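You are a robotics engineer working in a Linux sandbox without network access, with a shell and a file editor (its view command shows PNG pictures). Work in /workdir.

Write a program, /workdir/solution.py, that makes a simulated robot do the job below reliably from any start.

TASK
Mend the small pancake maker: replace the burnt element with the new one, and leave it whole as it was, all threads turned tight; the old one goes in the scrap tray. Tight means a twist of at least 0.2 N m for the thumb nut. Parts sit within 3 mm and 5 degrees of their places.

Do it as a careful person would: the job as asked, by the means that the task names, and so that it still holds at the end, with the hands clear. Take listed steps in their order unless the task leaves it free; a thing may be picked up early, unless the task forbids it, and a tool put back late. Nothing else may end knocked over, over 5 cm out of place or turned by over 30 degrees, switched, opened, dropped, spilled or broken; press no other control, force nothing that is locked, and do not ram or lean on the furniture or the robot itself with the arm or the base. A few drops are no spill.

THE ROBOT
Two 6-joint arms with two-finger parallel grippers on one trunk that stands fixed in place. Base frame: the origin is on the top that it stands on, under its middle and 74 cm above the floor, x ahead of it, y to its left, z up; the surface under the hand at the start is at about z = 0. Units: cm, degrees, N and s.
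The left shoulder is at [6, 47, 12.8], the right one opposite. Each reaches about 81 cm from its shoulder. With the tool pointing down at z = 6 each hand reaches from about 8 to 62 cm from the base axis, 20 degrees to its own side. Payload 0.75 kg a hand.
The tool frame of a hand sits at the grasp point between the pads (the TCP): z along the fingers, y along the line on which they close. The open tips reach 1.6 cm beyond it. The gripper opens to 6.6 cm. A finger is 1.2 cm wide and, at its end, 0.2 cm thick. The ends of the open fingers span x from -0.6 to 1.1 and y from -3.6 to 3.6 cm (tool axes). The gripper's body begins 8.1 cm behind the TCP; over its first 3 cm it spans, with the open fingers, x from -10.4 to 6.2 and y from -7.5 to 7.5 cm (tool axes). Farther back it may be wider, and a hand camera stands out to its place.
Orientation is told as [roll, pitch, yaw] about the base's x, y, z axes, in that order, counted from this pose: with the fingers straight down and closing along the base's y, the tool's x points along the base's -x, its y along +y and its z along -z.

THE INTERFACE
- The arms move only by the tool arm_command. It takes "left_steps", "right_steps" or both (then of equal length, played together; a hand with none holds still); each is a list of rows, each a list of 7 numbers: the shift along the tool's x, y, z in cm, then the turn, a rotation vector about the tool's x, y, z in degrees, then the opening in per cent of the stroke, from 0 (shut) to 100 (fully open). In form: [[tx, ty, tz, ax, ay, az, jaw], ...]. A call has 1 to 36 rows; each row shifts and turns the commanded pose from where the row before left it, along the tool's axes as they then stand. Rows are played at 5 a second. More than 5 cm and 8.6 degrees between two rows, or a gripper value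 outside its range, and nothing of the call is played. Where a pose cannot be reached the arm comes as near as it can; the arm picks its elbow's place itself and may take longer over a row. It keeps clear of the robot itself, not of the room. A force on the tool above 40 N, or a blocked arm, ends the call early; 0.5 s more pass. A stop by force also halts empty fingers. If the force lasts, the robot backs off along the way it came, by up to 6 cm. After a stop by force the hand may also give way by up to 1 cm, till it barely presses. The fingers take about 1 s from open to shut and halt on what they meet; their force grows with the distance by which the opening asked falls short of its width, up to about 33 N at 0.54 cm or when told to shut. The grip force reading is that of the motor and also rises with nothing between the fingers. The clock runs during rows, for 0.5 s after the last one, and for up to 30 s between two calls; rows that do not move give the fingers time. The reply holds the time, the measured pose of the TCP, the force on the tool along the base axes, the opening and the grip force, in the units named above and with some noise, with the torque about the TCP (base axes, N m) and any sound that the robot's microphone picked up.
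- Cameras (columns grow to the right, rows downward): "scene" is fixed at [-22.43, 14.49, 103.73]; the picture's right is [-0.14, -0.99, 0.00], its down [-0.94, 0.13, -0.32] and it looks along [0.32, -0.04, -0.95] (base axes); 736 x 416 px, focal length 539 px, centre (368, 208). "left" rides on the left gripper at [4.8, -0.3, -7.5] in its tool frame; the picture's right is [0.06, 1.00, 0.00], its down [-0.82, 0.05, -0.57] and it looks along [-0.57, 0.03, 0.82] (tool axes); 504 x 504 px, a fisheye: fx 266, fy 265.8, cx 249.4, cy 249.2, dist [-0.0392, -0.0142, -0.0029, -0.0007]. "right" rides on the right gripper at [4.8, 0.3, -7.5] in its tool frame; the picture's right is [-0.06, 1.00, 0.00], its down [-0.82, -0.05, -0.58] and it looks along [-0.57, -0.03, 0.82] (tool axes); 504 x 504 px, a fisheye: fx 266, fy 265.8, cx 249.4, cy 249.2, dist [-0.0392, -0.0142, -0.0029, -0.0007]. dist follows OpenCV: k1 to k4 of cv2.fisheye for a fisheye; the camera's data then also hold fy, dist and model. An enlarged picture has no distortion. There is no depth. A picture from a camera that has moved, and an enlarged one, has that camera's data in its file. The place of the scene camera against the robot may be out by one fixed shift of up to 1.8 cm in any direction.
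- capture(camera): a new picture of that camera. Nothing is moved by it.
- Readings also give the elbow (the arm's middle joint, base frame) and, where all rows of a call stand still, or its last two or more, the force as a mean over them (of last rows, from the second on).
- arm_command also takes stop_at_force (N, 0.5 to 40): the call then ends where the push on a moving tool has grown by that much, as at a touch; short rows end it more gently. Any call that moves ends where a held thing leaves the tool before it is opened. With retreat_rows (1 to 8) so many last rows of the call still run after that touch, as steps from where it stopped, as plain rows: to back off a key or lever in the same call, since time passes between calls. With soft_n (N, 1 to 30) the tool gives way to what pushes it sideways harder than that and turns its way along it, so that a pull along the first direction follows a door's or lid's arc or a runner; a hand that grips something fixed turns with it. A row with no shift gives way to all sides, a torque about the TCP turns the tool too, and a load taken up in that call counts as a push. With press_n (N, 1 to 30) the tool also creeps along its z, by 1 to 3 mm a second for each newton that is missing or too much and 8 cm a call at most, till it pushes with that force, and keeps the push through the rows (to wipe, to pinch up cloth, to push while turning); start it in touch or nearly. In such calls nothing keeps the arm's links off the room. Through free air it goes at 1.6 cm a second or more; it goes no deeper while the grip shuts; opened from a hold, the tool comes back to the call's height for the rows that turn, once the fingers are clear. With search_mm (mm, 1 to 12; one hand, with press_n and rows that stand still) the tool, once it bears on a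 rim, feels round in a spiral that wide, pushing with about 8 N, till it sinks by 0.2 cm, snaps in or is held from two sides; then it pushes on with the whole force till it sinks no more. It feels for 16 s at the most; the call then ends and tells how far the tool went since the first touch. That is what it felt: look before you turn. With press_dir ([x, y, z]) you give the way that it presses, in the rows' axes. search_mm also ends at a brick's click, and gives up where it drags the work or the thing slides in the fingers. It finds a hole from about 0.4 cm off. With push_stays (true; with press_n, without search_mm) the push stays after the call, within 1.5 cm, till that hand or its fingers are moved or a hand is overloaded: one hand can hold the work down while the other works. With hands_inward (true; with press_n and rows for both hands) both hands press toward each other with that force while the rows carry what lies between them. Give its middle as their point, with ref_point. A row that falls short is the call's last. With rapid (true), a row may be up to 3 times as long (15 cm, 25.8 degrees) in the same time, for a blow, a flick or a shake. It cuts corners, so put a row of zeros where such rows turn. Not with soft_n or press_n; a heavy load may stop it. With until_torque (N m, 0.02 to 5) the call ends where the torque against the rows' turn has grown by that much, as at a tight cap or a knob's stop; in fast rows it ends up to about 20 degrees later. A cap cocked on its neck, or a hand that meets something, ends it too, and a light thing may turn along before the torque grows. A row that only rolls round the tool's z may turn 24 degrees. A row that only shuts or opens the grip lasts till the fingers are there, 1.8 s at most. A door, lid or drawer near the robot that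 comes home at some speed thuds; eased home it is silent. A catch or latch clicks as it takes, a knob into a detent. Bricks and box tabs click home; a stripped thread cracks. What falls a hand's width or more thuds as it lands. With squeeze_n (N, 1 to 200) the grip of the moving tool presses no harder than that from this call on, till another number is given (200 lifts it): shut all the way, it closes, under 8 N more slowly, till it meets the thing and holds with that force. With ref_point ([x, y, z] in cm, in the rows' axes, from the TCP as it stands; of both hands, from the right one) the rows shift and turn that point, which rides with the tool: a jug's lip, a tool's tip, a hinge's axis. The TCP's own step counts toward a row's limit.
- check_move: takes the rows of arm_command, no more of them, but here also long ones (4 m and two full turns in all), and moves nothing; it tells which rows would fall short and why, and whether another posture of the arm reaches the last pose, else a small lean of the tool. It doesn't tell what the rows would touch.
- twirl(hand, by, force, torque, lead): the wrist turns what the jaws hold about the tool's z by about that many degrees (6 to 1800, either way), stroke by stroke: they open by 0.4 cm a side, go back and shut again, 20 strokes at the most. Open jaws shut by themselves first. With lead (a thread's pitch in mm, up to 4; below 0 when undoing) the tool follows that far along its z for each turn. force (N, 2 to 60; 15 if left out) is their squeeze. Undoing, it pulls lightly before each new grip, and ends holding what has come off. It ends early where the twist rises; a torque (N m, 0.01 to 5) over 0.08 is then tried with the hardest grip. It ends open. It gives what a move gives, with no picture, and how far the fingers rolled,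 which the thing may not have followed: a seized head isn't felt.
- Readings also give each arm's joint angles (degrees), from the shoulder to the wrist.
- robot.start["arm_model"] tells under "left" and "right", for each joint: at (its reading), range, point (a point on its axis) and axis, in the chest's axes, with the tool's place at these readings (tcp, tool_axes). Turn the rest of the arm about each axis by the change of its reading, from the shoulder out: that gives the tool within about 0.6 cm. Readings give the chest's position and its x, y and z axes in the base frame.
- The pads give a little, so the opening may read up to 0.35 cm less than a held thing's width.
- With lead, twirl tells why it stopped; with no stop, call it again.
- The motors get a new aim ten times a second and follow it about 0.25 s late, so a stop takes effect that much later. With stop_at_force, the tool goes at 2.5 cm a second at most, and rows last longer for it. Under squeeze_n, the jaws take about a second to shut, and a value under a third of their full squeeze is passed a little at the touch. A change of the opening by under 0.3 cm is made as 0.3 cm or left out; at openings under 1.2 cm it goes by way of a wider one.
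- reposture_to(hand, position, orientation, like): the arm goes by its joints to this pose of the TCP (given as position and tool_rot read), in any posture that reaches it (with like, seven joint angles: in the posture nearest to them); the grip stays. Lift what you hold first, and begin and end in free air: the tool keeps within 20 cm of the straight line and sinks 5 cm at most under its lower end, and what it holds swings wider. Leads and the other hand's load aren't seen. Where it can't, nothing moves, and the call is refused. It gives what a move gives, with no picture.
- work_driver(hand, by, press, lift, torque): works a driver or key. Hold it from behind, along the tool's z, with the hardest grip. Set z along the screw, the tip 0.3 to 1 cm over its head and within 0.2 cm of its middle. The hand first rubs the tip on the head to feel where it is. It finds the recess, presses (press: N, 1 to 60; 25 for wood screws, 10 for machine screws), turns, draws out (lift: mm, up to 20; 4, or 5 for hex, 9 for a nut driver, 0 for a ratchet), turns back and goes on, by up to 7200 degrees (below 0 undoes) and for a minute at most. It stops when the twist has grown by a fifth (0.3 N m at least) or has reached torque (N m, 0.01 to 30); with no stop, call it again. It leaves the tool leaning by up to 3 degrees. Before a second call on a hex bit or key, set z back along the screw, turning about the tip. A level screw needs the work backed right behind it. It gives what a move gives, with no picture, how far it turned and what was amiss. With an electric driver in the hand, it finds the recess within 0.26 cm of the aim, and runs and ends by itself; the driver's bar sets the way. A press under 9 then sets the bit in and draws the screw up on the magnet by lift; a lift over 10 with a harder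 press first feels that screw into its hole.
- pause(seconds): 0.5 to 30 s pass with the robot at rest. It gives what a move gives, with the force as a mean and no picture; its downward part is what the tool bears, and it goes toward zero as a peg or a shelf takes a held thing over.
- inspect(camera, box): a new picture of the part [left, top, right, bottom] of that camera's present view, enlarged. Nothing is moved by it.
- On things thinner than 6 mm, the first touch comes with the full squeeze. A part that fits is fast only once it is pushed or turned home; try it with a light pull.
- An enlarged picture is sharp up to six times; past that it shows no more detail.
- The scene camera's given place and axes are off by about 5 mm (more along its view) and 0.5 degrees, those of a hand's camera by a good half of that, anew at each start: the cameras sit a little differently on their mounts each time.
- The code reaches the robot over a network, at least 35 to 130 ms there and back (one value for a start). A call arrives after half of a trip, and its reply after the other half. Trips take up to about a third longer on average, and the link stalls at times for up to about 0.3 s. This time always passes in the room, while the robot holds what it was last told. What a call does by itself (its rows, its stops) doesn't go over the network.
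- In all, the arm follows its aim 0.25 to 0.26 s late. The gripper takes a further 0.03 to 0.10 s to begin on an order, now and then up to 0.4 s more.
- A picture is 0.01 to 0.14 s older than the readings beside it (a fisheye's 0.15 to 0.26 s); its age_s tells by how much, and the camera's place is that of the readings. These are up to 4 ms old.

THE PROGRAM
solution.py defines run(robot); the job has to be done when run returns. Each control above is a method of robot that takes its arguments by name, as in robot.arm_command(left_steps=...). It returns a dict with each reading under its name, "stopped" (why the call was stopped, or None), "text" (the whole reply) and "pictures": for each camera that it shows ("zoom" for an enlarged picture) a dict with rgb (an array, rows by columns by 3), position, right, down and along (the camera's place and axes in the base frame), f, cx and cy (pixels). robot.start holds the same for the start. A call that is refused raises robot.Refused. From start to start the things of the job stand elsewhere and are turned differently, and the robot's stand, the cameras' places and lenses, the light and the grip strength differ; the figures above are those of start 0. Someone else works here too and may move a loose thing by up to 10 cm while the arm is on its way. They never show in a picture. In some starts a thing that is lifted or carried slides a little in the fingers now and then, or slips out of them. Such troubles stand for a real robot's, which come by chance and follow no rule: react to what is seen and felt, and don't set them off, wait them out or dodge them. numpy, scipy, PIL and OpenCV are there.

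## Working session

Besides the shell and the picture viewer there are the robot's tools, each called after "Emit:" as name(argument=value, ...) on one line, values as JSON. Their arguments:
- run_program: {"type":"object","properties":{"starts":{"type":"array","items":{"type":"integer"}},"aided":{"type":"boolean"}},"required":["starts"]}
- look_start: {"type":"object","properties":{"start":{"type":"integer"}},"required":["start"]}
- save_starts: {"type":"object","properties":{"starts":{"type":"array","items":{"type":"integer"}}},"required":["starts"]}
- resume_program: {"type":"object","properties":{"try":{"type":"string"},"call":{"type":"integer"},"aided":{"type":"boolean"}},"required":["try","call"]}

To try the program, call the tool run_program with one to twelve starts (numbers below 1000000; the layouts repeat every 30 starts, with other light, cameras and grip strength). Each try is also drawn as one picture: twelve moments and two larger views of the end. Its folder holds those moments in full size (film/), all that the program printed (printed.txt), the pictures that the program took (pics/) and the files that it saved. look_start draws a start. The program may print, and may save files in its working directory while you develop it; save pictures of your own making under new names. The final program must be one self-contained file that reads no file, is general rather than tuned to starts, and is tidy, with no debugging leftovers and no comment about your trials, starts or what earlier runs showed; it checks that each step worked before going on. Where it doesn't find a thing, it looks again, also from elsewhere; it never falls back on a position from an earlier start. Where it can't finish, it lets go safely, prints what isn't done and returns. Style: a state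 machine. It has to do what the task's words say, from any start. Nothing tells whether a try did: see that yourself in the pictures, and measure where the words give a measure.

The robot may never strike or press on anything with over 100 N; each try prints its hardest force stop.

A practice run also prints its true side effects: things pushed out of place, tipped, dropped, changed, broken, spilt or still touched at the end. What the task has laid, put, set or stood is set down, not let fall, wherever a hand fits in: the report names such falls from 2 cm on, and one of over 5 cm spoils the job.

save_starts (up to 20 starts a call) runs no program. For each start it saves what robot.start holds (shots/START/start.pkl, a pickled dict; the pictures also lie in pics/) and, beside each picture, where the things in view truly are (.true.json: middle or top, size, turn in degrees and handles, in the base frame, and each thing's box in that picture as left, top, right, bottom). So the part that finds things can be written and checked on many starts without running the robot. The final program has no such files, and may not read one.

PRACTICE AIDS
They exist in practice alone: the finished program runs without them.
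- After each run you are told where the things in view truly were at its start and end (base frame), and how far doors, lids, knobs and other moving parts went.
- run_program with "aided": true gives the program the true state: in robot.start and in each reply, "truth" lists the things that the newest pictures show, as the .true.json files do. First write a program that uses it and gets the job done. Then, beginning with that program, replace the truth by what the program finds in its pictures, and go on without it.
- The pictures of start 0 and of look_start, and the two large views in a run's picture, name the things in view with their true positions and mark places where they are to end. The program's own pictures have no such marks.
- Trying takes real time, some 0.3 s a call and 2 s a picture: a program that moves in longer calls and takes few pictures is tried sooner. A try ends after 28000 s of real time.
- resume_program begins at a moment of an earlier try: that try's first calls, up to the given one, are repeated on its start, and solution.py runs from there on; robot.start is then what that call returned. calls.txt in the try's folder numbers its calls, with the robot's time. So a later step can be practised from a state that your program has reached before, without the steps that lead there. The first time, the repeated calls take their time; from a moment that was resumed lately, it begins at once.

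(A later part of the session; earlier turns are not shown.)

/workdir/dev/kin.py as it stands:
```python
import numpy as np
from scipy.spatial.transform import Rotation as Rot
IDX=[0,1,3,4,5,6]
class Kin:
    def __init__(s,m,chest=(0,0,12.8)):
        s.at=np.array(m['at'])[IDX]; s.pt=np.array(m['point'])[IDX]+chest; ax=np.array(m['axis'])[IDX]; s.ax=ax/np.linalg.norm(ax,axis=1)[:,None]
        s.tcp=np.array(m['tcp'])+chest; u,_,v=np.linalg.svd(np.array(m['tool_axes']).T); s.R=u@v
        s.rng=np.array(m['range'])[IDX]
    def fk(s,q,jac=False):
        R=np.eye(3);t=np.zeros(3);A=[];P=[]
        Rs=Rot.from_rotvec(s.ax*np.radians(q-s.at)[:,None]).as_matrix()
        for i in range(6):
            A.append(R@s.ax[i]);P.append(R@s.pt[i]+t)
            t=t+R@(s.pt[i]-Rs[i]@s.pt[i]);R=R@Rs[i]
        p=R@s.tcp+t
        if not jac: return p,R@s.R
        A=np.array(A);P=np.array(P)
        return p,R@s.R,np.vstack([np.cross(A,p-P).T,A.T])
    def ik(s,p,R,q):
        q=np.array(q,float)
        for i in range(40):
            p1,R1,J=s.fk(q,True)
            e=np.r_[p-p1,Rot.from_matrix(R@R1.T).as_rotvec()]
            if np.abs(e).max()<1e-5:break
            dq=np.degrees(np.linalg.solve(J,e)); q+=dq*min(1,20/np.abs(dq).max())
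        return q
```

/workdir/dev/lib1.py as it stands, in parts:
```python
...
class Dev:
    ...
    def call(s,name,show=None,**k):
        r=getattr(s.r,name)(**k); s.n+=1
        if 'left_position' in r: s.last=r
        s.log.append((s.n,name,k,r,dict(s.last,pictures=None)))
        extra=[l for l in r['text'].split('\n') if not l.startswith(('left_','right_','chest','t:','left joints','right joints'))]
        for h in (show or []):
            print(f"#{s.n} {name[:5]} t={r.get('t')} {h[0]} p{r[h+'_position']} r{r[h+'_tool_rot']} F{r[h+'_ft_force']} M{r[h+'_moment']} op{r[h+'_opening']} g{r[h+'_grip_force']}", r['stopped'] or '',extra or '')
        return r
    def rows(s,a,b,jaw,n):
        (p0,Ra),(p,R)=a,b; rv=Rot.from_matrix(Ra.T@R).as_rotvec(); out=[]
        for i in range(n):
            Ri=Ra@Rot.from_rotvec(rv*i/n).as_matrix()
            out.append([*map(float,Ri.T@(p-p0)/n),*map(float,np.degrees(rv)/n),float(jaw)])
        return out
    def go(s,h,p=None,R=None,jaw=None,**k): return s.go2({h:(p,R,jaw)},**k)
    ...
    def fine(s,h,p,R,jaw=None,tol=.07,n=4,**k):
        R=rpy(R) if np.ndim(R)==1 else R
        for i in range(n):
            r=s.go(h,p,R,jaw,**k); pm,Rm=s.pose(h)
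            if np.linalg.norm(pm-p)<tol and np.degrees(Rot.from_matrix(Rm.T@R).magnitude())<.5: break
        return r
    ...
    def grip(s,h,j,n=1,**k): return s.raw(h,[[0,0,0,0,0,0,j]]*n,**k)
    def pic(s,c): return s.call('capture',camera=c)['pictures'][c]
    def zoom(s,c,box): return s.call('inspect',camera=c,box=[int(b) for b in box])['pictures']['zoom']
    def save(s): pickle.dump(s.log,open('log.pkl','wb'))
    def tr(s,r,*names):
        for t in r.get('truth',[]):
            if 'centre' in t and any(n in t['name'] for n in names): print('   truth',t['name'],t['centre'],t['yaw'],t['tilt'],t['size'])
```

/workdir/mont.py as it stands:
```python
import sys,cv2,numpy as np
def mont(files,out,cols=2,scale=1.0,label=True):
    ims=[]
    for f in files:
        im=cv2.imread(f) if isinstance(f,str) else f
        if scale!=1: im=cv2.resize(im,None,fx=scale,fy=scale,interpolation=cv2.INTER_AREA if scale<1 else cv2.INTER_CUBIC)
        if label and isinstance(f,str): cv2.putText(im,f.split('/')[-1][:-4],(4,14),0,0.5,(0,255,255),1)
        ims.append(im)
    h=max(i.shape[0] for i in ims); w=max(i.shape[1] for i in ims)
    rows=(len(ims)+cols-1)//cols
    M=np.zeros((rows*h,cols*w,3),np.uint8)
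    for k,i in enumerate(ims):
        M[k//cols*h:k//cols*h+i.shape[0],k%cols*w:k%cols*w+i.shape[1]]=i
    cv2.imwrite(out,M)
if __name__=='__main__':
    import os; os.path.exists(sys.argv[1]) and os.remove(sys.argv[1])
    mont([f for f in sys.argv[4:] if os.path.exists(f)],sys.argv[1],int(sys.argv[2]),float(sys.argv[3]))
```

```bash
cd /workdir; cut -c1-150 runs/010_start18/printed.txt | head -24; ls runs/010_start18/pics/*.png | tr '\n' ' '; F=$(ls runs/010_start18/pics/*_{left,zoom}.png | sort | tail -6); python3 mont.py pics/m.png 3 1 $F
```

```text
#1 arm_c t=82.8 l p[27.11, 21.12, 7.92] r[0.0, -0.4, 118.7] F[0.1, -0.7, 0.0] M[-0.08, -0.04, 0.0] op2.29 g32.7  
#1 arm_c t=82.8 r p[26.36, 0.69, 7.23] r[0.9, 0.3, 120.4] F[-0.7, 1.9, 2.5] M[0.0, -0.02, -0.02] op2.33 g33.5  
   truth thumb nut [26.8, 20.9, 6.7] 9.0 4 [2.6, 2.6, 2.2]
   truth thumb nut [26.4, 0.1, 6.6] -80.0 0 [2.6, 2.6, 2.2]
#3 arm_c t=89.9 l p[27.11, 21.2, 8.05] r[0.0, -0.5, 119.3] F[-1.4, 0.3, -0.2] M[-0.06, -0.05, -0.02] op2.29 g32.8  
#3 arm_c t=89.9 r p[26.45, 0.63, 7.48] r[1.0, 0.3, 120.4] F[-1.9, 0.8, -1.2] M[0.02, 0.04, 0.01] op2.33 g32.8  
   truth thumb nut [26.8, 21.0, 6.7] -126.0 4 [2.6, 2.6, 2.2]
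   truth thumb nut [26.5, 0.1, 6.7] 143.0 6 [2.6, 2.6, 2.2]
#5 arm_c t=92.4 l p[27.07, 21.16, 11.68] r[-0.1, -0.2, 119.4] F[1.0, 0.2, -2.3] M[-0.1, -0.01, 0.0] op2.29 g33.1  
#5 arm_c t=92.4 r p[26.6, 0.45, 10.53] r[1.6, 1.0, 120.5] F[0.6, 0.8, -1.7] M[0.01, -0.05, -0.02] op2.33 g32.8  
   truth thumb nut [26.7, 20.9, 10.3] -127.0 5 [2.6, 2.6, 2.2]
   truth thumb nut [26.6, 0.0, 9.8] 143.0 7 [2.6, 2.6, 2.2]
   truth small pancake maker [26.4, 10.5, 2.9] -91.0 0 [23.4, 18.8, 5.8]
#7 arm_c t=96.5 l p[29.85, 30.92, 11.03] r[-0.4, 0.0, -0.2] F[2.3, -1.6, 0.1] M[0.01, -0.07, -0.04] op2.29 g33.2  
#7 arm_c t=96.5 r p[16.33, -4.11, 11.14] r[0.5, -0.7, 0.1] F[1.6, 4.6, 0.1] M[-0.09, 0.07, -0.02] op2.33 g33.5  
#8 arm_c t=97.7 l p[30.02, 31.11, 4.08] r[0.0, 0.2, 0.5] F[-0.1, -0.1, 1.6] M[0.02, 0.09, 0.04] op2.29 g33.2  
#9 arm_c t=99.8 l p[30.0, 31.02, 2.58] r[0.5, 0.2, 0.0] F[0.5, -0.8, 1.1] M[-0.05, -0.13, -0.01] op2.29 g33.3 stopped in row 7 (left hand): the force 
#10 arm_c t=100.7 l p[29.98, 31.04, 2.57] r[0.6, 0.2, 0.0] F[0.7, -1.1, -0.2] M[-0.05, -0.04, 0.0] op4.31 g0.0  
#11 arm_c t=102.1 l p[29.88, 31.13, 13.91] r[0.1, 0.5, -0.4] F[0.4, -0.8, -2.0] M[-0.06, -0.05, 0.01] op4.31 g0.0  
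#13 arm_c t=103.4 r p[16.12, -3.87, 3.7] r[-0.3, 0.1, -0.1] F[-0.2, 2.1, 1.4] M[-0.07, -0.02, 0.02] op2.33 g32.9  
#14 arm_c t=105.5 r p[16.05, -4.0, 1.9] r[-0.3, 0.1, -0.2] F[0.3, -0.8, -0.6] M[0.09, 0.03, -0.03] op2.33 g32.3 stopped in row 8 (right hand): the for
#15 arm_c t=106.5 r p[16.05, -4.02, 1.9] r[-0.3, 0.2, -0.2] F[0.0, -1.2, 0.3] M[0.07, -0.02, -0.03] op4.31 g0.1  
#16 arm_c t=108.1 r p[15.99, -4.01, 13.69] r[-0.4, -0.1, 0.1] F[0.2, 0.1, -2.3] M[0.09, 0.02, -0.02] op4.31 g0.0  
#18 arm_c t=110.2 r p[23.85, -22.04, 20.19] r[1.1, 0.2, 0.1] F[1.9, 1.8, 2.4] M[0.07, -0.1, 0.0] op6.6 g0.0  
runs/010_start18/pics/058_scene.png runs/010_start18/pics/061_scene.png runs/010_start18/pics/063_scene.png runs/010_start18/pics/070_left.png runs/010_start18/pics/076_right.png runs/010_start18/pics/080_left.png runs/010_start18/pics/081_zoom.png runs/010_start18/pics/082_scene.png runs/010_start18/pics/085_left.png runs/010_start18/pics/088_left.png runs/010_start18/pics/091_left.png runs/010_start18/pics/093_scene.png runs/010_start18/pics/095_scene.png runs/010_start18/pics/097_scene.png runs/010_start18/pics/099_scene.png runs/010_start18/pics/100_left.png 
```

View /workdir/pics/m.png

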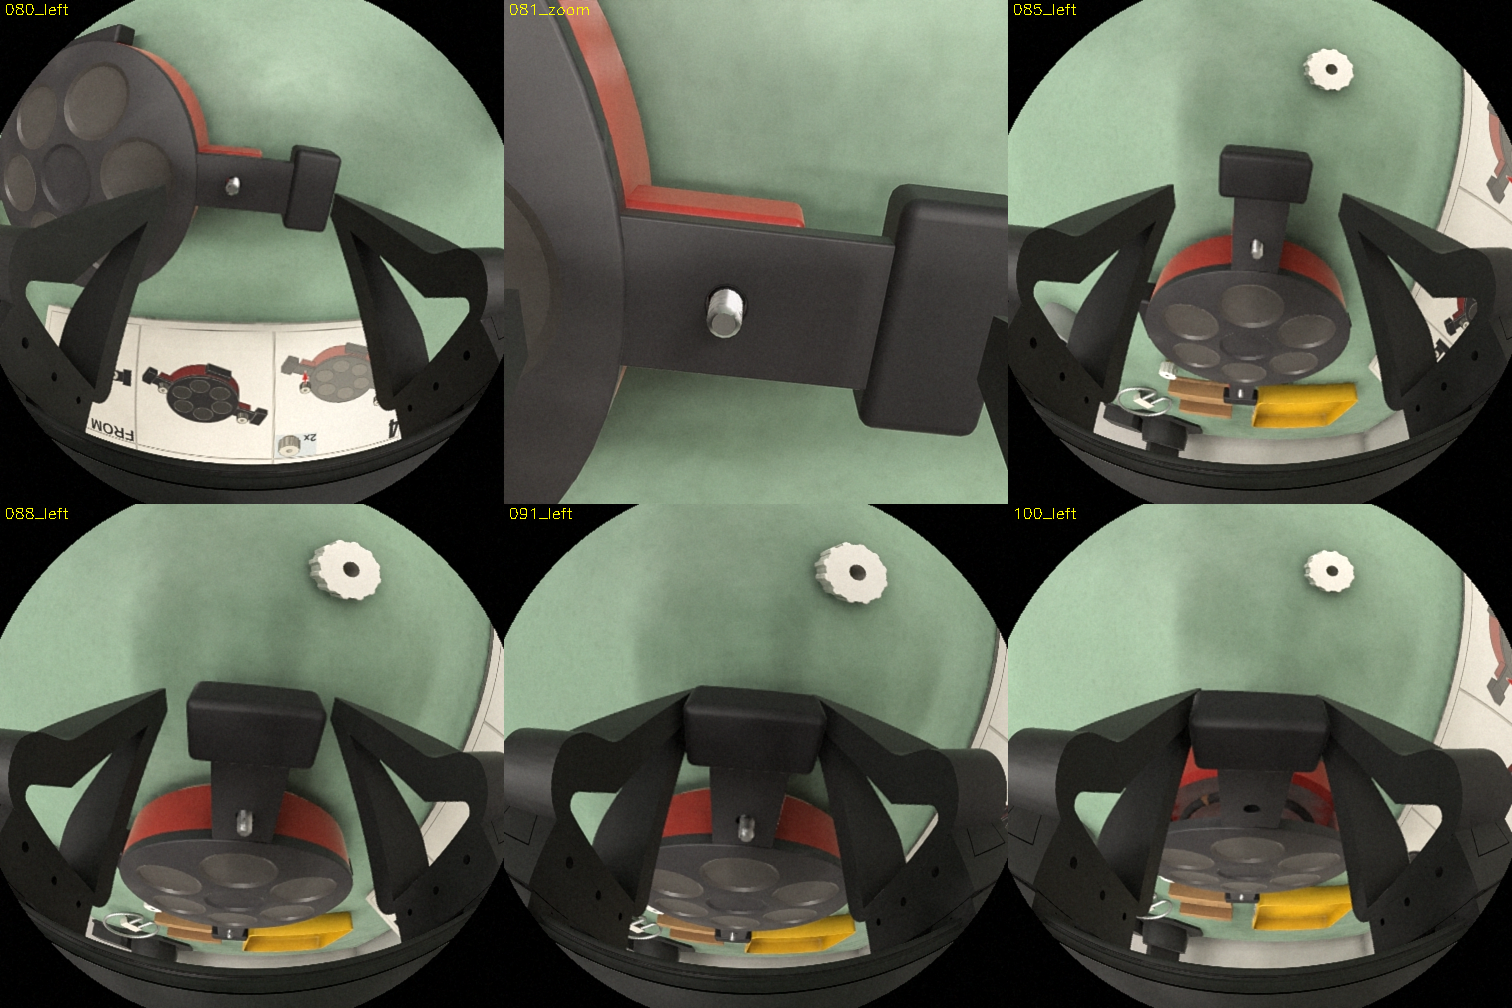

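```bash
cd /workdir; sed -n 58,66p runs/010_start18/calls.txt; cat > dev/ex.py <<'E'
from lib1 import *
def both(d,rows,**k):
    for h in H: d.jaw[h]=rows[-1][6]
    return d.call('arm_command',show=H if k.pop('show',0) else None,left_steps=rows,right_steps=rows,**k)
def truth(d,*n):
    r=d.call('capture',camera='scene'); d.tr(r,*n); return {t['name']:t for t in r['truth'] if 'centre' in t}
def ray(a): a=np.radians(a); return np.array([np.cos(a),np.sin(a),0])
E
cat > solution.py <<'E'
import sys; sys.path.insert(0,'/workdir/dev')
from ex import *
def run(robot):
    d=Dev(robot)
    try:
        h='left'
        T=truth(d,'plate')['well plate']; u=ray(T['yaw']+180); w=ray(T['yaw']+90); C=np.array(T['centre'])*[1,1,0]
        G=C+14.5*u-2.45*w; R=[0,0,T['yaw']+90]
        d.fine(h,G+[0,0,9],R,jaw=60,n=2); d.pic(h)
        d.fine(h,G+[0,0,3.9],R,n=2); d.pic(h)
        d.grip(h,0,squeeze_n=200); d.pic(h)
        for i in range(3):
            d.go(h,G+[0,0,5.2+1.4*i],R,step=.4,hold=3); truth(d,'plate')
        d.pic(h)
        d.call('pause',show=[h],seconds=3); truth(d,'plate')
    finally: d.save()
E
```

```text
58 108.1 s arm_command
59 108.1 s capture
60 110.2 s arm_command
61 111.7 s arm_command
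62 111.7 s capture
63 111.8 s inspect
64 111.9 s capture
65 114.9 s arm_command
66 115.7 s arm_command
```

Emit:
resume_program(try="runs/010_start18", call=61, aided=true)

```text
start 18: the program ran to its end; ended at 127 s after 17 calls; force stops 0; side effects: pm plate is still touched; picture: runs/011_start18/film.png
truly, at the start (base frame, cm): well plate middle [27.0, 11.0, 4.2], turned -90.0 degrees; new element middle [6.7, -22.5, 1.5], turned -59.0 degrees; thumb nut middle [27.0, 21.4, 6.0], turned -90.0 degrees; thumb nut middle [27.0, 0.6, 6.0], turned -90.0 degrees; scrap tray top [37.0, -16.5, 0.4], turned -90.0 degrees; leaflet middle [51.8, 19.7, 13.3], turned -84.0 degrees; scrap tray middle [37.0, -16.5, 1.8], turned -90.0 degrees; card insert middle [20.0, -16.0, 1.4], turned -90.0 degrees; small pancake maker middle [26.8, 11.0, 2.9], turned -90.0 degrees
truly, at the end (base frame, cm): well plate middle [26.7, 10.4, 7.7], turned -90.0 degrees; new element middle [6.7, -22.5, 1.5], turned -59.0 degrees; thumb nut middle [16.1, -4.6, 1.1], turned 22.0 degrees; burnt element middle [26.4, 10.5, 2.9], turned -91.0 degrees; scrap tray top [37.0, -16.5, 0.4], turned -90.0 degrees; small pancake maker middle [26.4, 10.5, 2.9], turned -91.0 degrees; card insert middle [20.0, -16.0, 1.4], turned -90.0 degrees; scrap tray middle [37.0, -16.5, 1.8], turned -90.0 degrees; leaflet middle [51.8, 19.7, 13.3], turned -84.0 degrees
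   truth well plate [26.6, 10.5, 4.2] -91.0 0 [31.2, 17.2, 1.8]
#2 arm_c t=112.7 l p[24.66, 24.76, 8.9] r[-0.3, -0.1, -1.2] F[1.3, -2.2, 0.0] M[0.1, 0.03, -0.03] op4.0 g0.1  
#3 arm_c t=113.6 l p[24.3, 25.11, 8.97] r[0.2, 0.1, -0.7] F[0.5, -2.5, -0.1] M[-0.09, -0.01, 0.0] op4.0 g0.1  
#5 arm_c t=114.7 l p[24.41, 25.06, 3.92] r[0.0, 0.0, -1.2] F[0.9, 0.1, 1.6] M[0.06, 0.06, -0.02] op4.0 g0.0  
#7 arm_c t=116.0 l p[24.38, 25.13, 3.75] r[0.2, 0.2, -1.2] F[0.0, 0.5, 4.9] M[0.05, 0.02, -0.02] op2.17 g32.9  
#9 arm_c t=118.6 l p[24.29, 25.11, 5.12] r[0.4, 0.3, -0.7] F[0.1, 0.8, -7.1] M[0.35, 0.05, 0.0] op2.17 g32.8  
   truth well plate [26.6, 10.5, 4.8] -90.0 3 [31.2, 17.2, 1.8]
#11 arm_c t=120.7 l p[24.41, 25.09, 6.44] r[0.2, 0.1, -1.3] F[0.4, -0.4, -6.7] M[0.58, 0.01, -0.02] op2.17 g33.5  
   truth well plate [26.6, 10.4, 6.0] -91.0 4 [31.2, 17.2, 1.8]
#13 arm_c t=122.8 l p[24.36, 25.13, 8.01] r[-0.1, 0.0, -0.6] F[0.2, -1.3, -6.7] M[0.51, 0.07, 0.01] op2.17 g32.8  
   truth well plate [26.7, 10.5, 7.6] -90.0 4 [31.2, 17.2, 1.8]
#16 pause t=126.5 l p[24.4, 25.08, 8.1] r[-0.2, -0.2, -0.6] F[-0.3, -0.7, -6.2] M[0.52, 0.08, 0.01] op2.17 g32.9  
   truth well plate [26.7, 10.4, 7.7] -90.0 4 [31.2, 17.2, 1.8]
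```

```bash
cd /workdir; tail -3 runs/011_start18/calls.txt; cat > solution.py <<'E'
import sys; sys.path.insert(0,'/workdir/dev')
from ex import *
def run(robot):
    d=Dev(robot)
    try:
        h='left'
        d.go(h,[24.4,25.1,10],[0,0,0],step=1)
        d.go(h,[17,32,10],[0,0,-30],step=1.5); truth(d,'plate'); 
        d.go(h,[15,33,10],[0,0,-48],step=1.5); truth(d,'plate'); d.pic(h)
        d.go(h,[15,33,4],[0,0,-48],step=1.);  truth(d,'plate')
        d.go(h,[15,33,.5],[0,0,-48],step=.3,stop_at_force=8);  truth(d,'plate')
        d.grip(h,60); truth(d,'plate')
        d.go(h,[15,33,12],[0,0,-48]); d.pic(h); truth(d,'plate','burnt')
        C=np.array([26.4,10.5,0])
        for p,r in [([0,0,20],[0,0,0]),([0,0,12],[0,0,0]),([0,0,7],[0,0,0]),([0,10.4,10],[0,0,0]),([0,10.4,10],[0,0,-90]),([0,4,10],[0,0,-90]),([-6,0,9],[0,0,0]),([0,0,10],[0,0,90]),([0,0,10],[0,0,0]),([0,0,10],[0,0,-90]),([0,0,9],[0,0,-179])]:
            d.go(h,C+p,r,jaw=100,hold=1); d.pic(h)
            if p[2]<12: d.zoom(h,[150,100,350,300])
        d.go(h,C+[0,0,12],[0,0,-90]);d.go(h,C+[0,0,12],[0,0,0])
    finally: d.save()
E
```

```text
76 122.9 s capture
77 126.5 s pause
78 126.6 s capture
```

Emit:
resume_program(try="runs/011_start18", call=77, aided=true)

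```text
start 18: the program ran to its end; ended at 174 s after 48 calls; force stops 0; side effects: none; picture: runs/012_start18/film.png
truly, at the start (base frame, cm): well plate middle [27.0, 11.0, 4.2], turned -90.0 degrees; new element middle [6.7, -22.5, 1.5], turned -59.0 degrees; thumb nut middle [27.0, 21.4, 6.0], turned -90.0 degrees; thumb nut middle [27.0, 0.6, 6.0], turned -90.0 degrees; scrap tray top [37.0, -16.5, 0.4], turned -90.0 degrees; leaflet middle [51.8, 19.7, 13.3], turned -84.0 degrees; scrap tray middle [37.0, -16.5, 1.8], turned -90.0 degrees; card insert middle [20.0, -16.0, 1.4], turned -90.0 degrees; small pancake maker middle [26.8, 11.0, 2.9], turned -90.0 degrees
truly, at the end (base frame, cm): well plate middle [5.8, 20.7, 0.9], turned -137.0 degrees; new element middle [6.7, -22.5, 1.5], turned -59.0 degrees; thumb nut middle [29.8, 30.8, 1.1], turned 115.0 degrees; thumb nut middle [16.1, -4.6, 1.1], turned 22.0 degrees; burnt element middle [26.4, 10.5, 2.9], turned -91.0 degrees; scrap tray top [37.0, -16.5, 0.4], turned -90.0 degrees; small pancake maker middle [26.4, 10.5, 2.9], turned -91.0 degrees; card insert middle [20.0, -16.0, 1.4], turned -90.0 degrees; scrap tray middle [37.0, -16.5, 1.8], turned -90.0 degrees; leaflet middle [51.8, 19.7, 13.3], turned -84.0 degrees
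7 g33.2  
   truth well plate [5.7, 21.0, 3.6] -137.0 4 [31.2, 17.2, 1.8]
#9 arm_c t=136.2 l p[14.96, 32.73, 1.6] r[-0.1, 0.0, -47.9] F[2.2, -3.0, -1.5] M[0.42, -0.29, 0.04] op2.14 g32.8 stopped in row 11 (left hand): the force on the tool changed by as much as was asked; the commanded pose now lies on the row's line, as far along as the tool got ["stopped in row 11 (left hand): the force on the tool changed by as much as was asked; the commanded pose now lies on the row's line, as far along as the tool got"]
   truth well plate [5.8, 20.7, 1.5] -137.0 2 [31.2, 17.2, 1.8]
#11 arm_c t=137.5 l p[14.89, 32.68, 1.61] r[-0.3, -0.1, -47.4] F[1.6, -3.6, 0.9] M[0.04, -0.02, -0.02] op3.91 g0.1  
   truth well plate [5.8, 20.7, 0.9] -137.0 0 [31.2, 17.2, 1.8]
#13 arm_c t=139.0 l p[14.88, 33.18, 11.92] r[0.1, -0.1, -48.0] F[-0.2, 0.3, -1.8] M[-0.08, -0.02, 0.0] op3.94 g0.0  
   truth well plate [5.8, 20.7, 0.9] -137.0 0 [31.2, 17.2, 1.8]
   truth burnt element [26.4, 10.5, 2.9] -91.0 0 [12.2, 11.7, 2.9]
#16 arm_c t=141.7 l p[26.47, 10.39, 19.54] r[1.0, 0.5, -0.4] F[-2.1, 3.3, -2.5] M[-0.07, -0.09, -0.03] op6.6 g0.1  
#18 arm_c t=143.2 l p[26.37, 10.44, 11.86] r[0.1, 0.3, 0.4] F[1.3, -1.7, 1.3] M[0.09, 0.01, 0.04] op6.6 g0.0  
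#20 arm_c t=144.4 l p[26.46, 10.57, 7.05] r[-0.1, -0.5, -0.3] F[-0.2, -0.3, 2.2] M[0.06, 0.03, 0.02] op6.6 g0.1  
#23 arm_c t=146.2 l p[26.35, 20.89, 10.05] r[-0.4, 0.1, 0.1] F[1.5, -2.7, -1.0] M[-0.07, -0.08, 0.02] op6.6 g0.2  
#26 arm_c t=149.6 l p[26.32, 20.81, 10.01] r[-0.1, 0.4, -90.0] F[-2.4, 1.9, -0.1] M[-0.04, -0.08, 0.03] op6.6 g0.0  
#29 arm_c t=151.1 l p[26.46, 14.51, 10.03] r[-0.1, -0.2, -89.7] F[-2.5, 3.0, -1.1] M[-0.04, -0.09, -0.03] op6.6 g0.0  
#32 arm_c t=154.4 l p[20.49, 10.44, 8.89] r[0.2, -0.5, -0.3] F[-0.7, 2.4, 0.0] M[0.06, 0.04, 0.01] op6.6 g0.1  
#35 arm_c t=157.8 l p[26.39, 10.6, 9.97] r[0.4, -0.1, 90.1] F[-1.5, 3.8, -0.5] M[-0.07, -0.04, 0.01] op6.6 g0.0  
#38 arm_c t=161.1 l p[26.49, 10.34, 9.94] r[-0.1, 0.0, -0.1] F[0.1, 2.3, -0.8] M[0.11, 0.02, -0.03] op6.6 g0.2  
#41 arm_c t=164.5 l p[26.19, 10.72, 9.91] r[-0.1, 0.3, -89.7] F[2.4, -3.4, -0.1] M[-0.03, 0.04, 0.04] op6.6 g0.1  
#44 arm_c t=167.8 l p[26.48, 10.46, 8.92] r[0.0, 0.1, -179.5] F[0.2, -0.7, 1.5] M[0.12, 0.02, 0.01] op6.6 g0.0  
#47 arm_c t=171.0 l p[26.45, 10.53, 12.07] r[-0.1, -0.2, -89.5] F[0.9, -0.2, -2.3] M[-0.1, -0.01, 0.0] op6.6 g0.0  
#48 arm_c t=174.0 l p[26.47, 10.45, 12.11] r[0.1, -0.2, -0.3] F[-1.1, 3.4, -1.8] M[-0.08, -0.04, -0.02] op6.6 g0.2
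```

```bash
cd /workdir; F=$(ls runs/012_start18/pics/*_{left,zoom}.png | sort ); echo $F | sed 's#runs/012_start18/pics/##g'; A=($F); python3 mont.py pics/m.png 3 1 ${A[0]} ${A[1]} ${A[3]} ${A[4]} ${A[5]} ${A[6]} ${A[12]} ${A[13]} ${A[15]}
```

```text
108_left.png 116_left.png 119_left.png 121_left.png 123_left.png 124_zoom.png 126_left.png 127_zoom.png 130_left.png 131_zoom.png 133_left.png 134_zoom.png 136_left.png 137_zoom.png 140_left.png 141_zoom.png 143_left.png 144_zoom.png 146_left.png 147_zoom.png 150_left.png 151_zoom.png
```

View /workdir/pics/m.png

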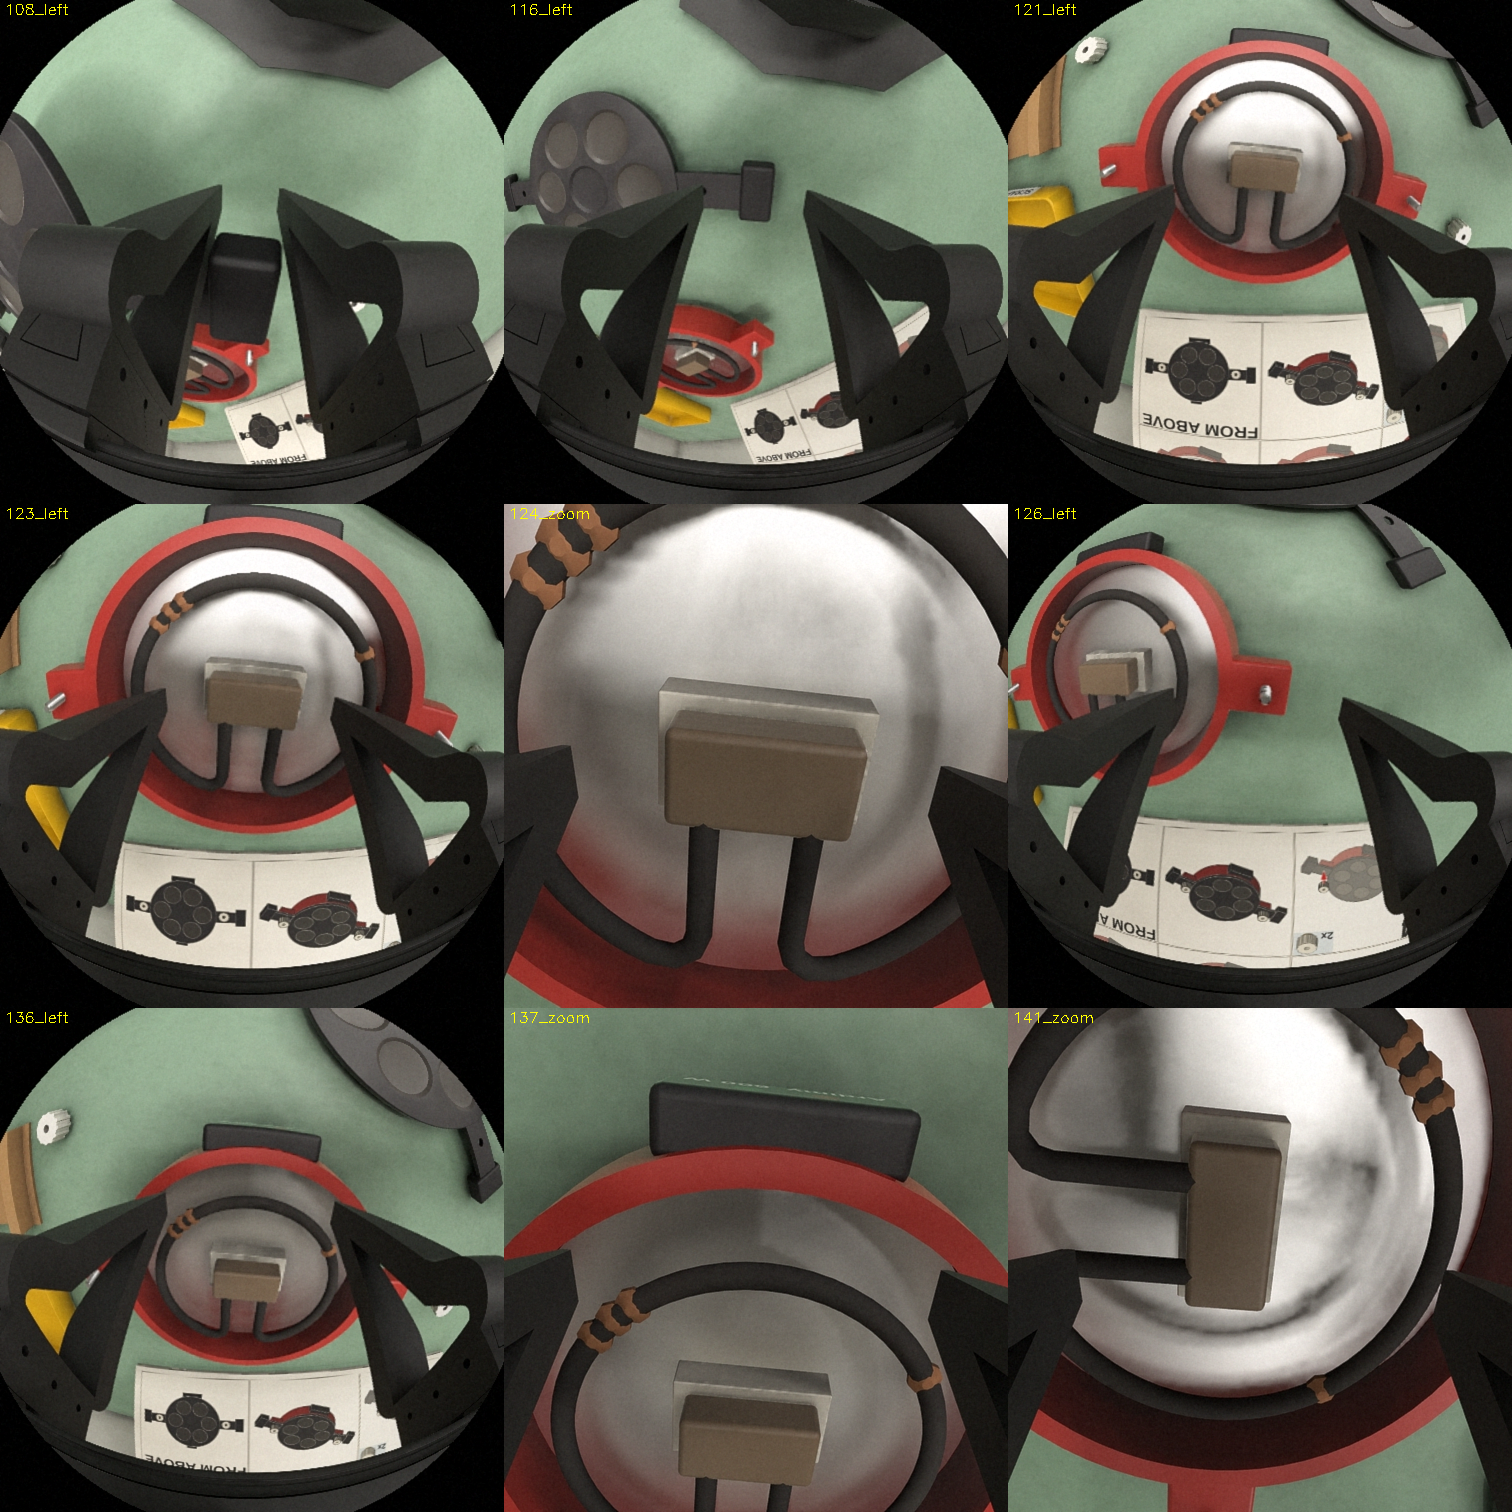

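```bash
cd /workdir; tail -1 runs/012_start18/calls.txt; cat > solution.py <<'E'
import sys; sys.path.insert(0,'/workdir/dev')
from ex import *
def run(robot):
    d=Dev(robot)
    try:
        h='left'
        C=np.array([26.4,10.5,0]); R=[0,0,-1]
        d.fine(h,C+[0,0,7],R,jaw=90,n=2)
        d.fine(h,C+[0,0,4.5],R,n=2); d.pic(h)
        d.grip(h,0,squeeze_n=200); d.pic(h); d.zoom(h,[150,120,350,320]); truth(d,'burnt','maker')
        for i in range(8):
            d.raw(h,[[0,0,-.25,0,0,0,0]]*2+[[0,0,0,0,0,0,0]]*2); truth(d,'burnt','maker')
        d.go(h,C+[0,0,9],R); d.pic(h)
        d.go(h,[16,-3+20,9],R); 
        d.go(h,[37,3,9],R,step=1.5) if 0 else 0
        d.go(h,[29,31,12],[0,0,0]); d.go(h,[30,42,5],[0,0,0])
        d.go(h,[30,42,1],[0,0,0],step=.3,stop_at_force=6); truth(d,'burnt')
        d.grip(h,90); d.go(h,[30,42,10],[0,0,0]); truth(d,'burnt'); d.pic(h)
        for p,r in [([0,0,18],[0,0,0]),([0,0,7],[0,0,0]),([-5,0,7],[0,0,0]),([0,4,7],[0,0,-90]),([0,0,7],[0,0,-90])]:
            d.go(h,C+p,r,jaw=100,hold=1); d.pic(h)
            if p[2]<12: d.zoom(h,[180,120,320,260] if p[:2]==[0,0] else [180,200,320,340])
        d.go(h,[24,30,20],[0,0,0])
        h='right'; E=np.array([6.7,-22.5,0])
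        for p,r in [([0,0,18],[0,0,0]),([0,0,8],[0,0,31]),([-6,-3,5],[0,-20,31]),([3,-6,7],[0,0,100]),([8,0,5],[0,20,179])]:
            d.go(h,E+p,r,jaw=100,hold=1); d.pic(h)
            if p[2]<12: d.zoom(h,[150,130,350,330])
    finally: d.save()
E
```

```text
125 174.0 s arm_command
```

Emit:
resume_program(try="runs/012_start18", call=125, aided=true)

```text
start 18: the program ran to its end; ended at 228 s after 65 calls; force stops 0; side effects: none; picture: runs/013_start18/film.png
truly, at the start (base frame, cm): well plate middle [27.0, 11.0, 4.2], turned -90.0 degrees; new element middle [6.7, -22.5, 1.5], turned -59.0 degrees; thumb nut middle [27.0, 21.4, 6.0], turned -90.0 degrees; thumb nut middle [27.0, 0.6, 6.0], turned -90.0 degrees; scrap tray top [37.0, -16.5, 0.4], turned -90.0 degrees; leaflet middle [51.8, 19.7, 13.3], turned -84.0 degrees; scrap tray middle [37.0, -16.5, 1.8], turned -90.0 degrees; card insert middle [20.0, -16.0, 1.4], turned -90.0 degrees; small pancake maker middle [26.8, 11.0, 2.9], turned -90.0 degrees
truly, at the end (base frame, cm): well plate middle [5.8, 20.7, 0.9], turned -137.0 degrees; new element middle [9.1, -21.7, 1.5], turned -30.0 degrees; thumb nut middle [29.8, 30.8, 1.1], turned 115.0 degrees; thumb nut middle [16.1, -4.6, 1.1], turned 22.0 degrees; burnt element middle [31.0, 41.8, 1.5], turned -85.0 degrees; scrap tray top [37.0, -16.5, 0.4], turned -90.0 degrees; card insert middle [20.1, -15.9, 1.4], turned -89.0 degrees; scrap tray middle [37.0, -16.5, 1.8], turned -90.0 degrees; small pancake maker middle [26.4, 10.5, 2.9], turned -91.0 degrees; leaflet middle [51.8, 19.7, 13.3], turned -84.0 degrees
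-0.5, 0.7, 3.7] M[0.07, -0.14, 0.01] op4.12 g32.9 stopped in row 9 (left hand): the force on the tool changed by as much as was asked; the commanded pose now lies on the row's line, as far along as the tool got ["stopped in row 9 (left hand): the force on the tool changed by as much as was asked; the commanded pose now lies on the row's line, as far along as the tool got"]
   truth burnt element [30.4, 41.6, 1.5] -89.0 3 [12.2, 11.7, 2.9]
#33 arm_c t=200.8 l p[29.97, 41.89, 3.06] r[-0.1, 0.3, 0.3] F[-0.3, -0.6, -0.1] M[0.0, -0.1, -0.04] op5.92 g0.1  
#34 arm_c t=202.0 l p[29.95, 42.06, 10.0] r[0.0, 0.0, -0.3] F[0.9, -0.4, -1.9] M[-0.04, -0.02, 0.04] op5.92 g0.1  
   truth burnt element [31.0, 41.8, 1.5] -85.0 22 [12.2, 11.7, 2.9]
#37 arm_c t=205.1 l p[26.69, 10.55, 17.38] r[1.2, -0.1, 0.3] F[-1.8, 3.8, -0.7] M[-0.07, -0.11, -0.04] op6.6 g0.1  
#39 arm_c t=206.8 l p[26.36, 10.41, 7.08] r[-0.1, 0.1, -0.1] F[-0.2, -0.9, 1.0] M[0.12, -0.01, -0.02] op6.6 g0.0  
#42 arm_c t=208.1 l p[21.44, 10.54, 6.94] r[0.2, 0.0, 0.4] F[1.9, -3.6, -0.3] M[0.06, 0.08, 0.06] op6.6 g0.0  
#45 arm_c t=211.4 l p[26.5, 14.49, 7.0] r[0.1, -0.2, -90.2] F[0.8, -2.5, -1.7] M[-0.06, -0.07, -0.02] op6.6 g0.0  
#48 arm_c t=212.8 l p[26.21, 10.47, 7.0] r[0.1, -0.1, -90.3] F[-2.2, 2.8, -0.2] M[-0.08, -0.06, -0.03] op6.6 g0.0  
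#51 arm_c t=216.0 l p[24.04, 29.96, 20.1] r[-0.6, 0.2, 0.1] F[1.4, -2.6, 0.5] M[-0.01, -0.1, -0.01] op6.6 g0.0  
#52 arm_c t=218.0 r p[6.82, -22.54, 17.9] r[0.0, -0.4, 0.0] F[0.0, 3.1, 0.3] M[-0.07, 0.0, 0.03] op6.6 g0.0  
#54 arm_c t=219.6 r p[6.72, -22.52, 7.81] r[-0.3, 0.2, 31.0] F[-0.3, 0.8, 1.3] M[-0.09, -0.04, -0.02] op6.6 g0.0  
#57 arm_c t=221.4 r p[0.69, -25.25, 5.49] r[1.4, -20.5, 30.3] F[0.0, 0.8, 1.3] M[0.0, 0.08, -0.02] op6.6 g0.0  
#60 arm_c t=223.2 r p[3.44, -26.74, 5.57] r[-3.8, -13.2, 56.2] F[1.4, -0.7, 0.3] M[-0.11, 0.03, 0.0] op6.6 g0.1 stopped in row 5 (right hand): the arm was blocked (upper arm on something outside); the commanded pose is now the measured one ['the right upper arm leant on something, up to 39 N', 'hardest press of base, trunk or arm so far: 39 N', 'stops so far: 1', 'stopped in row 5 (right hand): the arm was blocked (upper arm on something outside); the commanded pose is now the measured one']
#63 arm_c t=227.3 r p[14.66, -22.53, 4.97] r[0.1, 19.9, 178.2] F[-0.2, -3.1, 0.3] M[0.02, 0.03, -0.08] op6.6 g0.1  ['the right upper arm leant on something, up to 5 N', 'hardest press of base, trunk or arm so far: 39 N', 'stops so far: 1']
```

```bash
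cd /workdir; cut -c1-130 runs/013_start18/printed.txt | head -30 | grep -v maker; python3 -c "
import pickle
L=pickle.load(open('runs/013_start18/log.pkl','rb'))
for l in L[-14:]:
    r=l[3]
    if 'right_elbow' in r: print(r['right_position'],r['right_elbow'],r['right_joint angles'])"; F=$(ls runs/013_start18/pics/*_{left,right,zoom}.png | sort ); echo $F | sed 's#runs/013_start18/pics/##g'; A=($F); python3 mont.py pics/m.png 3 1 ${A[2]} ${A[3]} ${A[4]} ${A[6]} ${A[7]} ${A[9]} ${A[14]} ${A[16]} ${A[18]}
```

```text
#1 arm_c t=175.0 l p[26.5, 10.37, 6.84] r[0.5, 0.2, -0.6] F[-0.3, -0.3, 1.3] M[0.11, 0.02, -0.03] op5.89 g0.1  
#2 arm_c t=175.8 l p[26.41, 10.54, 6.77] r[0.2, 0.0, -1.1] F[0.6, -4.3, 0.0] M[0.04, 0.0, -0.02] op5.89 g0.1  
#3 arm_c t=176.8 l p[26.41, 10.53, 4.76] r[-0.4, -0.1, -1.2] F[0.0, -0.4, 1.6] M[0.1, 0.01, 0.01] op5.89 g0.1  
#4 arm_c t=177.6 l p[26.34, 10.5, 4.44] r[-0.1, 0.0, -0.8] F[-1.3, 3.9, -1.1] M[0.0, -0.04, -0.03] op5.89 g0.1  
#6 arm_c t=179.4 l p[26.37, 10.66, 4.43] r[0.5, 0.3, -0.6] F[-3.0, 9.3, 2.4] M[-0.3, -0.1, -0.01] op4.12 g32.9  
   truth burnt element [26.4, 10.5, 2.9] -91.0 0 [12.2, 11.7, 2.9]
#10 arm_c t=181.0 l p[26.38, 10.62, 4.56] r[0.6, 0.3, -0.5] F[-1.5, 3.9, -1.7] M[-0.1, -0.1, 0.0] op4.12 g32.9  ['heard: pop']
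   truth burnt element [26.4, 10.5, 3.1] -91.0 0 [12.2, 11.7, 2.9]
#12 arm_c t=182.5 l p[26.37, 10.63, 4.74] r[0.8, 0.5, -0.5] F[-0.3, 1.8, -2.1] M[-0.08, -0.03, -0.01] op4.12 g32.9  
   truth burnt element [26.4, 10.5, 3.2] -91.0 0 [12.2, 11.7, 2.9]
#14 arm_c t=183.9 l p[26.36, 10.64, 4.94] r[1.1, 0.7, -0.6] F[-0.1, 0.2, -3.6] M[-0.1, -0.05, -0.02] op4.12 g32.8  
   truth burnt element [26.3, 10.5, 3.4] -91.0 1 [12.2, 11.7, 2.9]
#16 arm_c t=185.4 l p[26.39, 10.64, 5.22] r[1.4, 0.8, -0.5] F[1.0, -0.1, -3.3] M[-0.1, -0.1, 0.0] op4.12 g32.8  
   truth burnt element [26.3, 10.5, 3.7] -91.0 1 [12.2, 11.7, 2.9]
#18 arm_c t=186.8 l p[26.32, 10.61, 5.62] r[1.5, 0.8, -0.6] F[-0.2, -0.5, -2.8] M[-0.08, -0.03, 0.0] op4.12 g32.9  
   truth burnt element [26.3, 10.5, 4.1] -91.0 1 [12.2, 11.7, 2.9]
#20 arm_c t=188.3 l p[26.28, 10.68, 6.14] r[1.5, 0.8, -0.6] F[-0.1, 0.2, -3.4] M[-0.1, -0.06, -0.02] op4.12 g33.2  
   truth burnt element [26.2, 10.5, 4.7] -91.0 1 [12.2, 11.7, 2.9]
#22 arm_c t=189.8 l p[26.3, 10.64, 6.66] r[1.5, 0.9, -0.6] F[0.5, -1.5, -3.6] M[-0.08, -0.05, -0.02] op4.12 g32.5  
   truth burnt element [26.2, 10.5, 5.2] -91.0 1 [12.2, 11.7, 2.9]
#24 arm_c t=191.2 l p[26.31, 10.57, 7.14] r[1.4, 0.8, -0.6] F[-0.4, -1.5, -3.1] M[-0.01, -0.05, -0.04] op4.12 g32.8  
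   truth burnt element [26.2, 10.5, 5.7] -91.0 1 [12.2, 11.7, 2.9]
[6.82, -22.54, 17.9] [5.9, -52.1, 43.01] [88.4, -20.8, 0.0, 120.6, -0.3, 80.2, 88.4]
[6.72, -22.52, 7.81] [5.98, -48.0, 43.41] [88.3, -13.1, 0.0, 134.4, 0.1, 59.1, 57.2]
[0.69, -25.25, 5.49] [7.1, -48.82, 43.3] [121.9, -15.2, 0.0, 144.8, -26.1, 52.5, 107.8]
[3.44, -26.74, 5.57] [8.01, -52.48, 42.79] [109.8, -22.2, 0.0, 148.7, -16.9, 49.9, 64.5]
[14.66, -22.53, 4.97] [6.2, -44.9, 43.3] [85.7, -7.3, 0.0, 138.1, -25.8, 51.5, -75.9]
162_left.png 164_left.png 165_zoom.png 184_left.png 193_left.png 195_left.png 197_left.png 198_zoom.png 200_left.png 201_zoom.png 203_left.png 204_zoom.png 207_left.png 208_zoom.png 211_right.png 213_right.png 214_zoom.png 216_right.png 217_zoom.png 219_right.png 220_zoom.png 223_right.png 224_zoom.png
```

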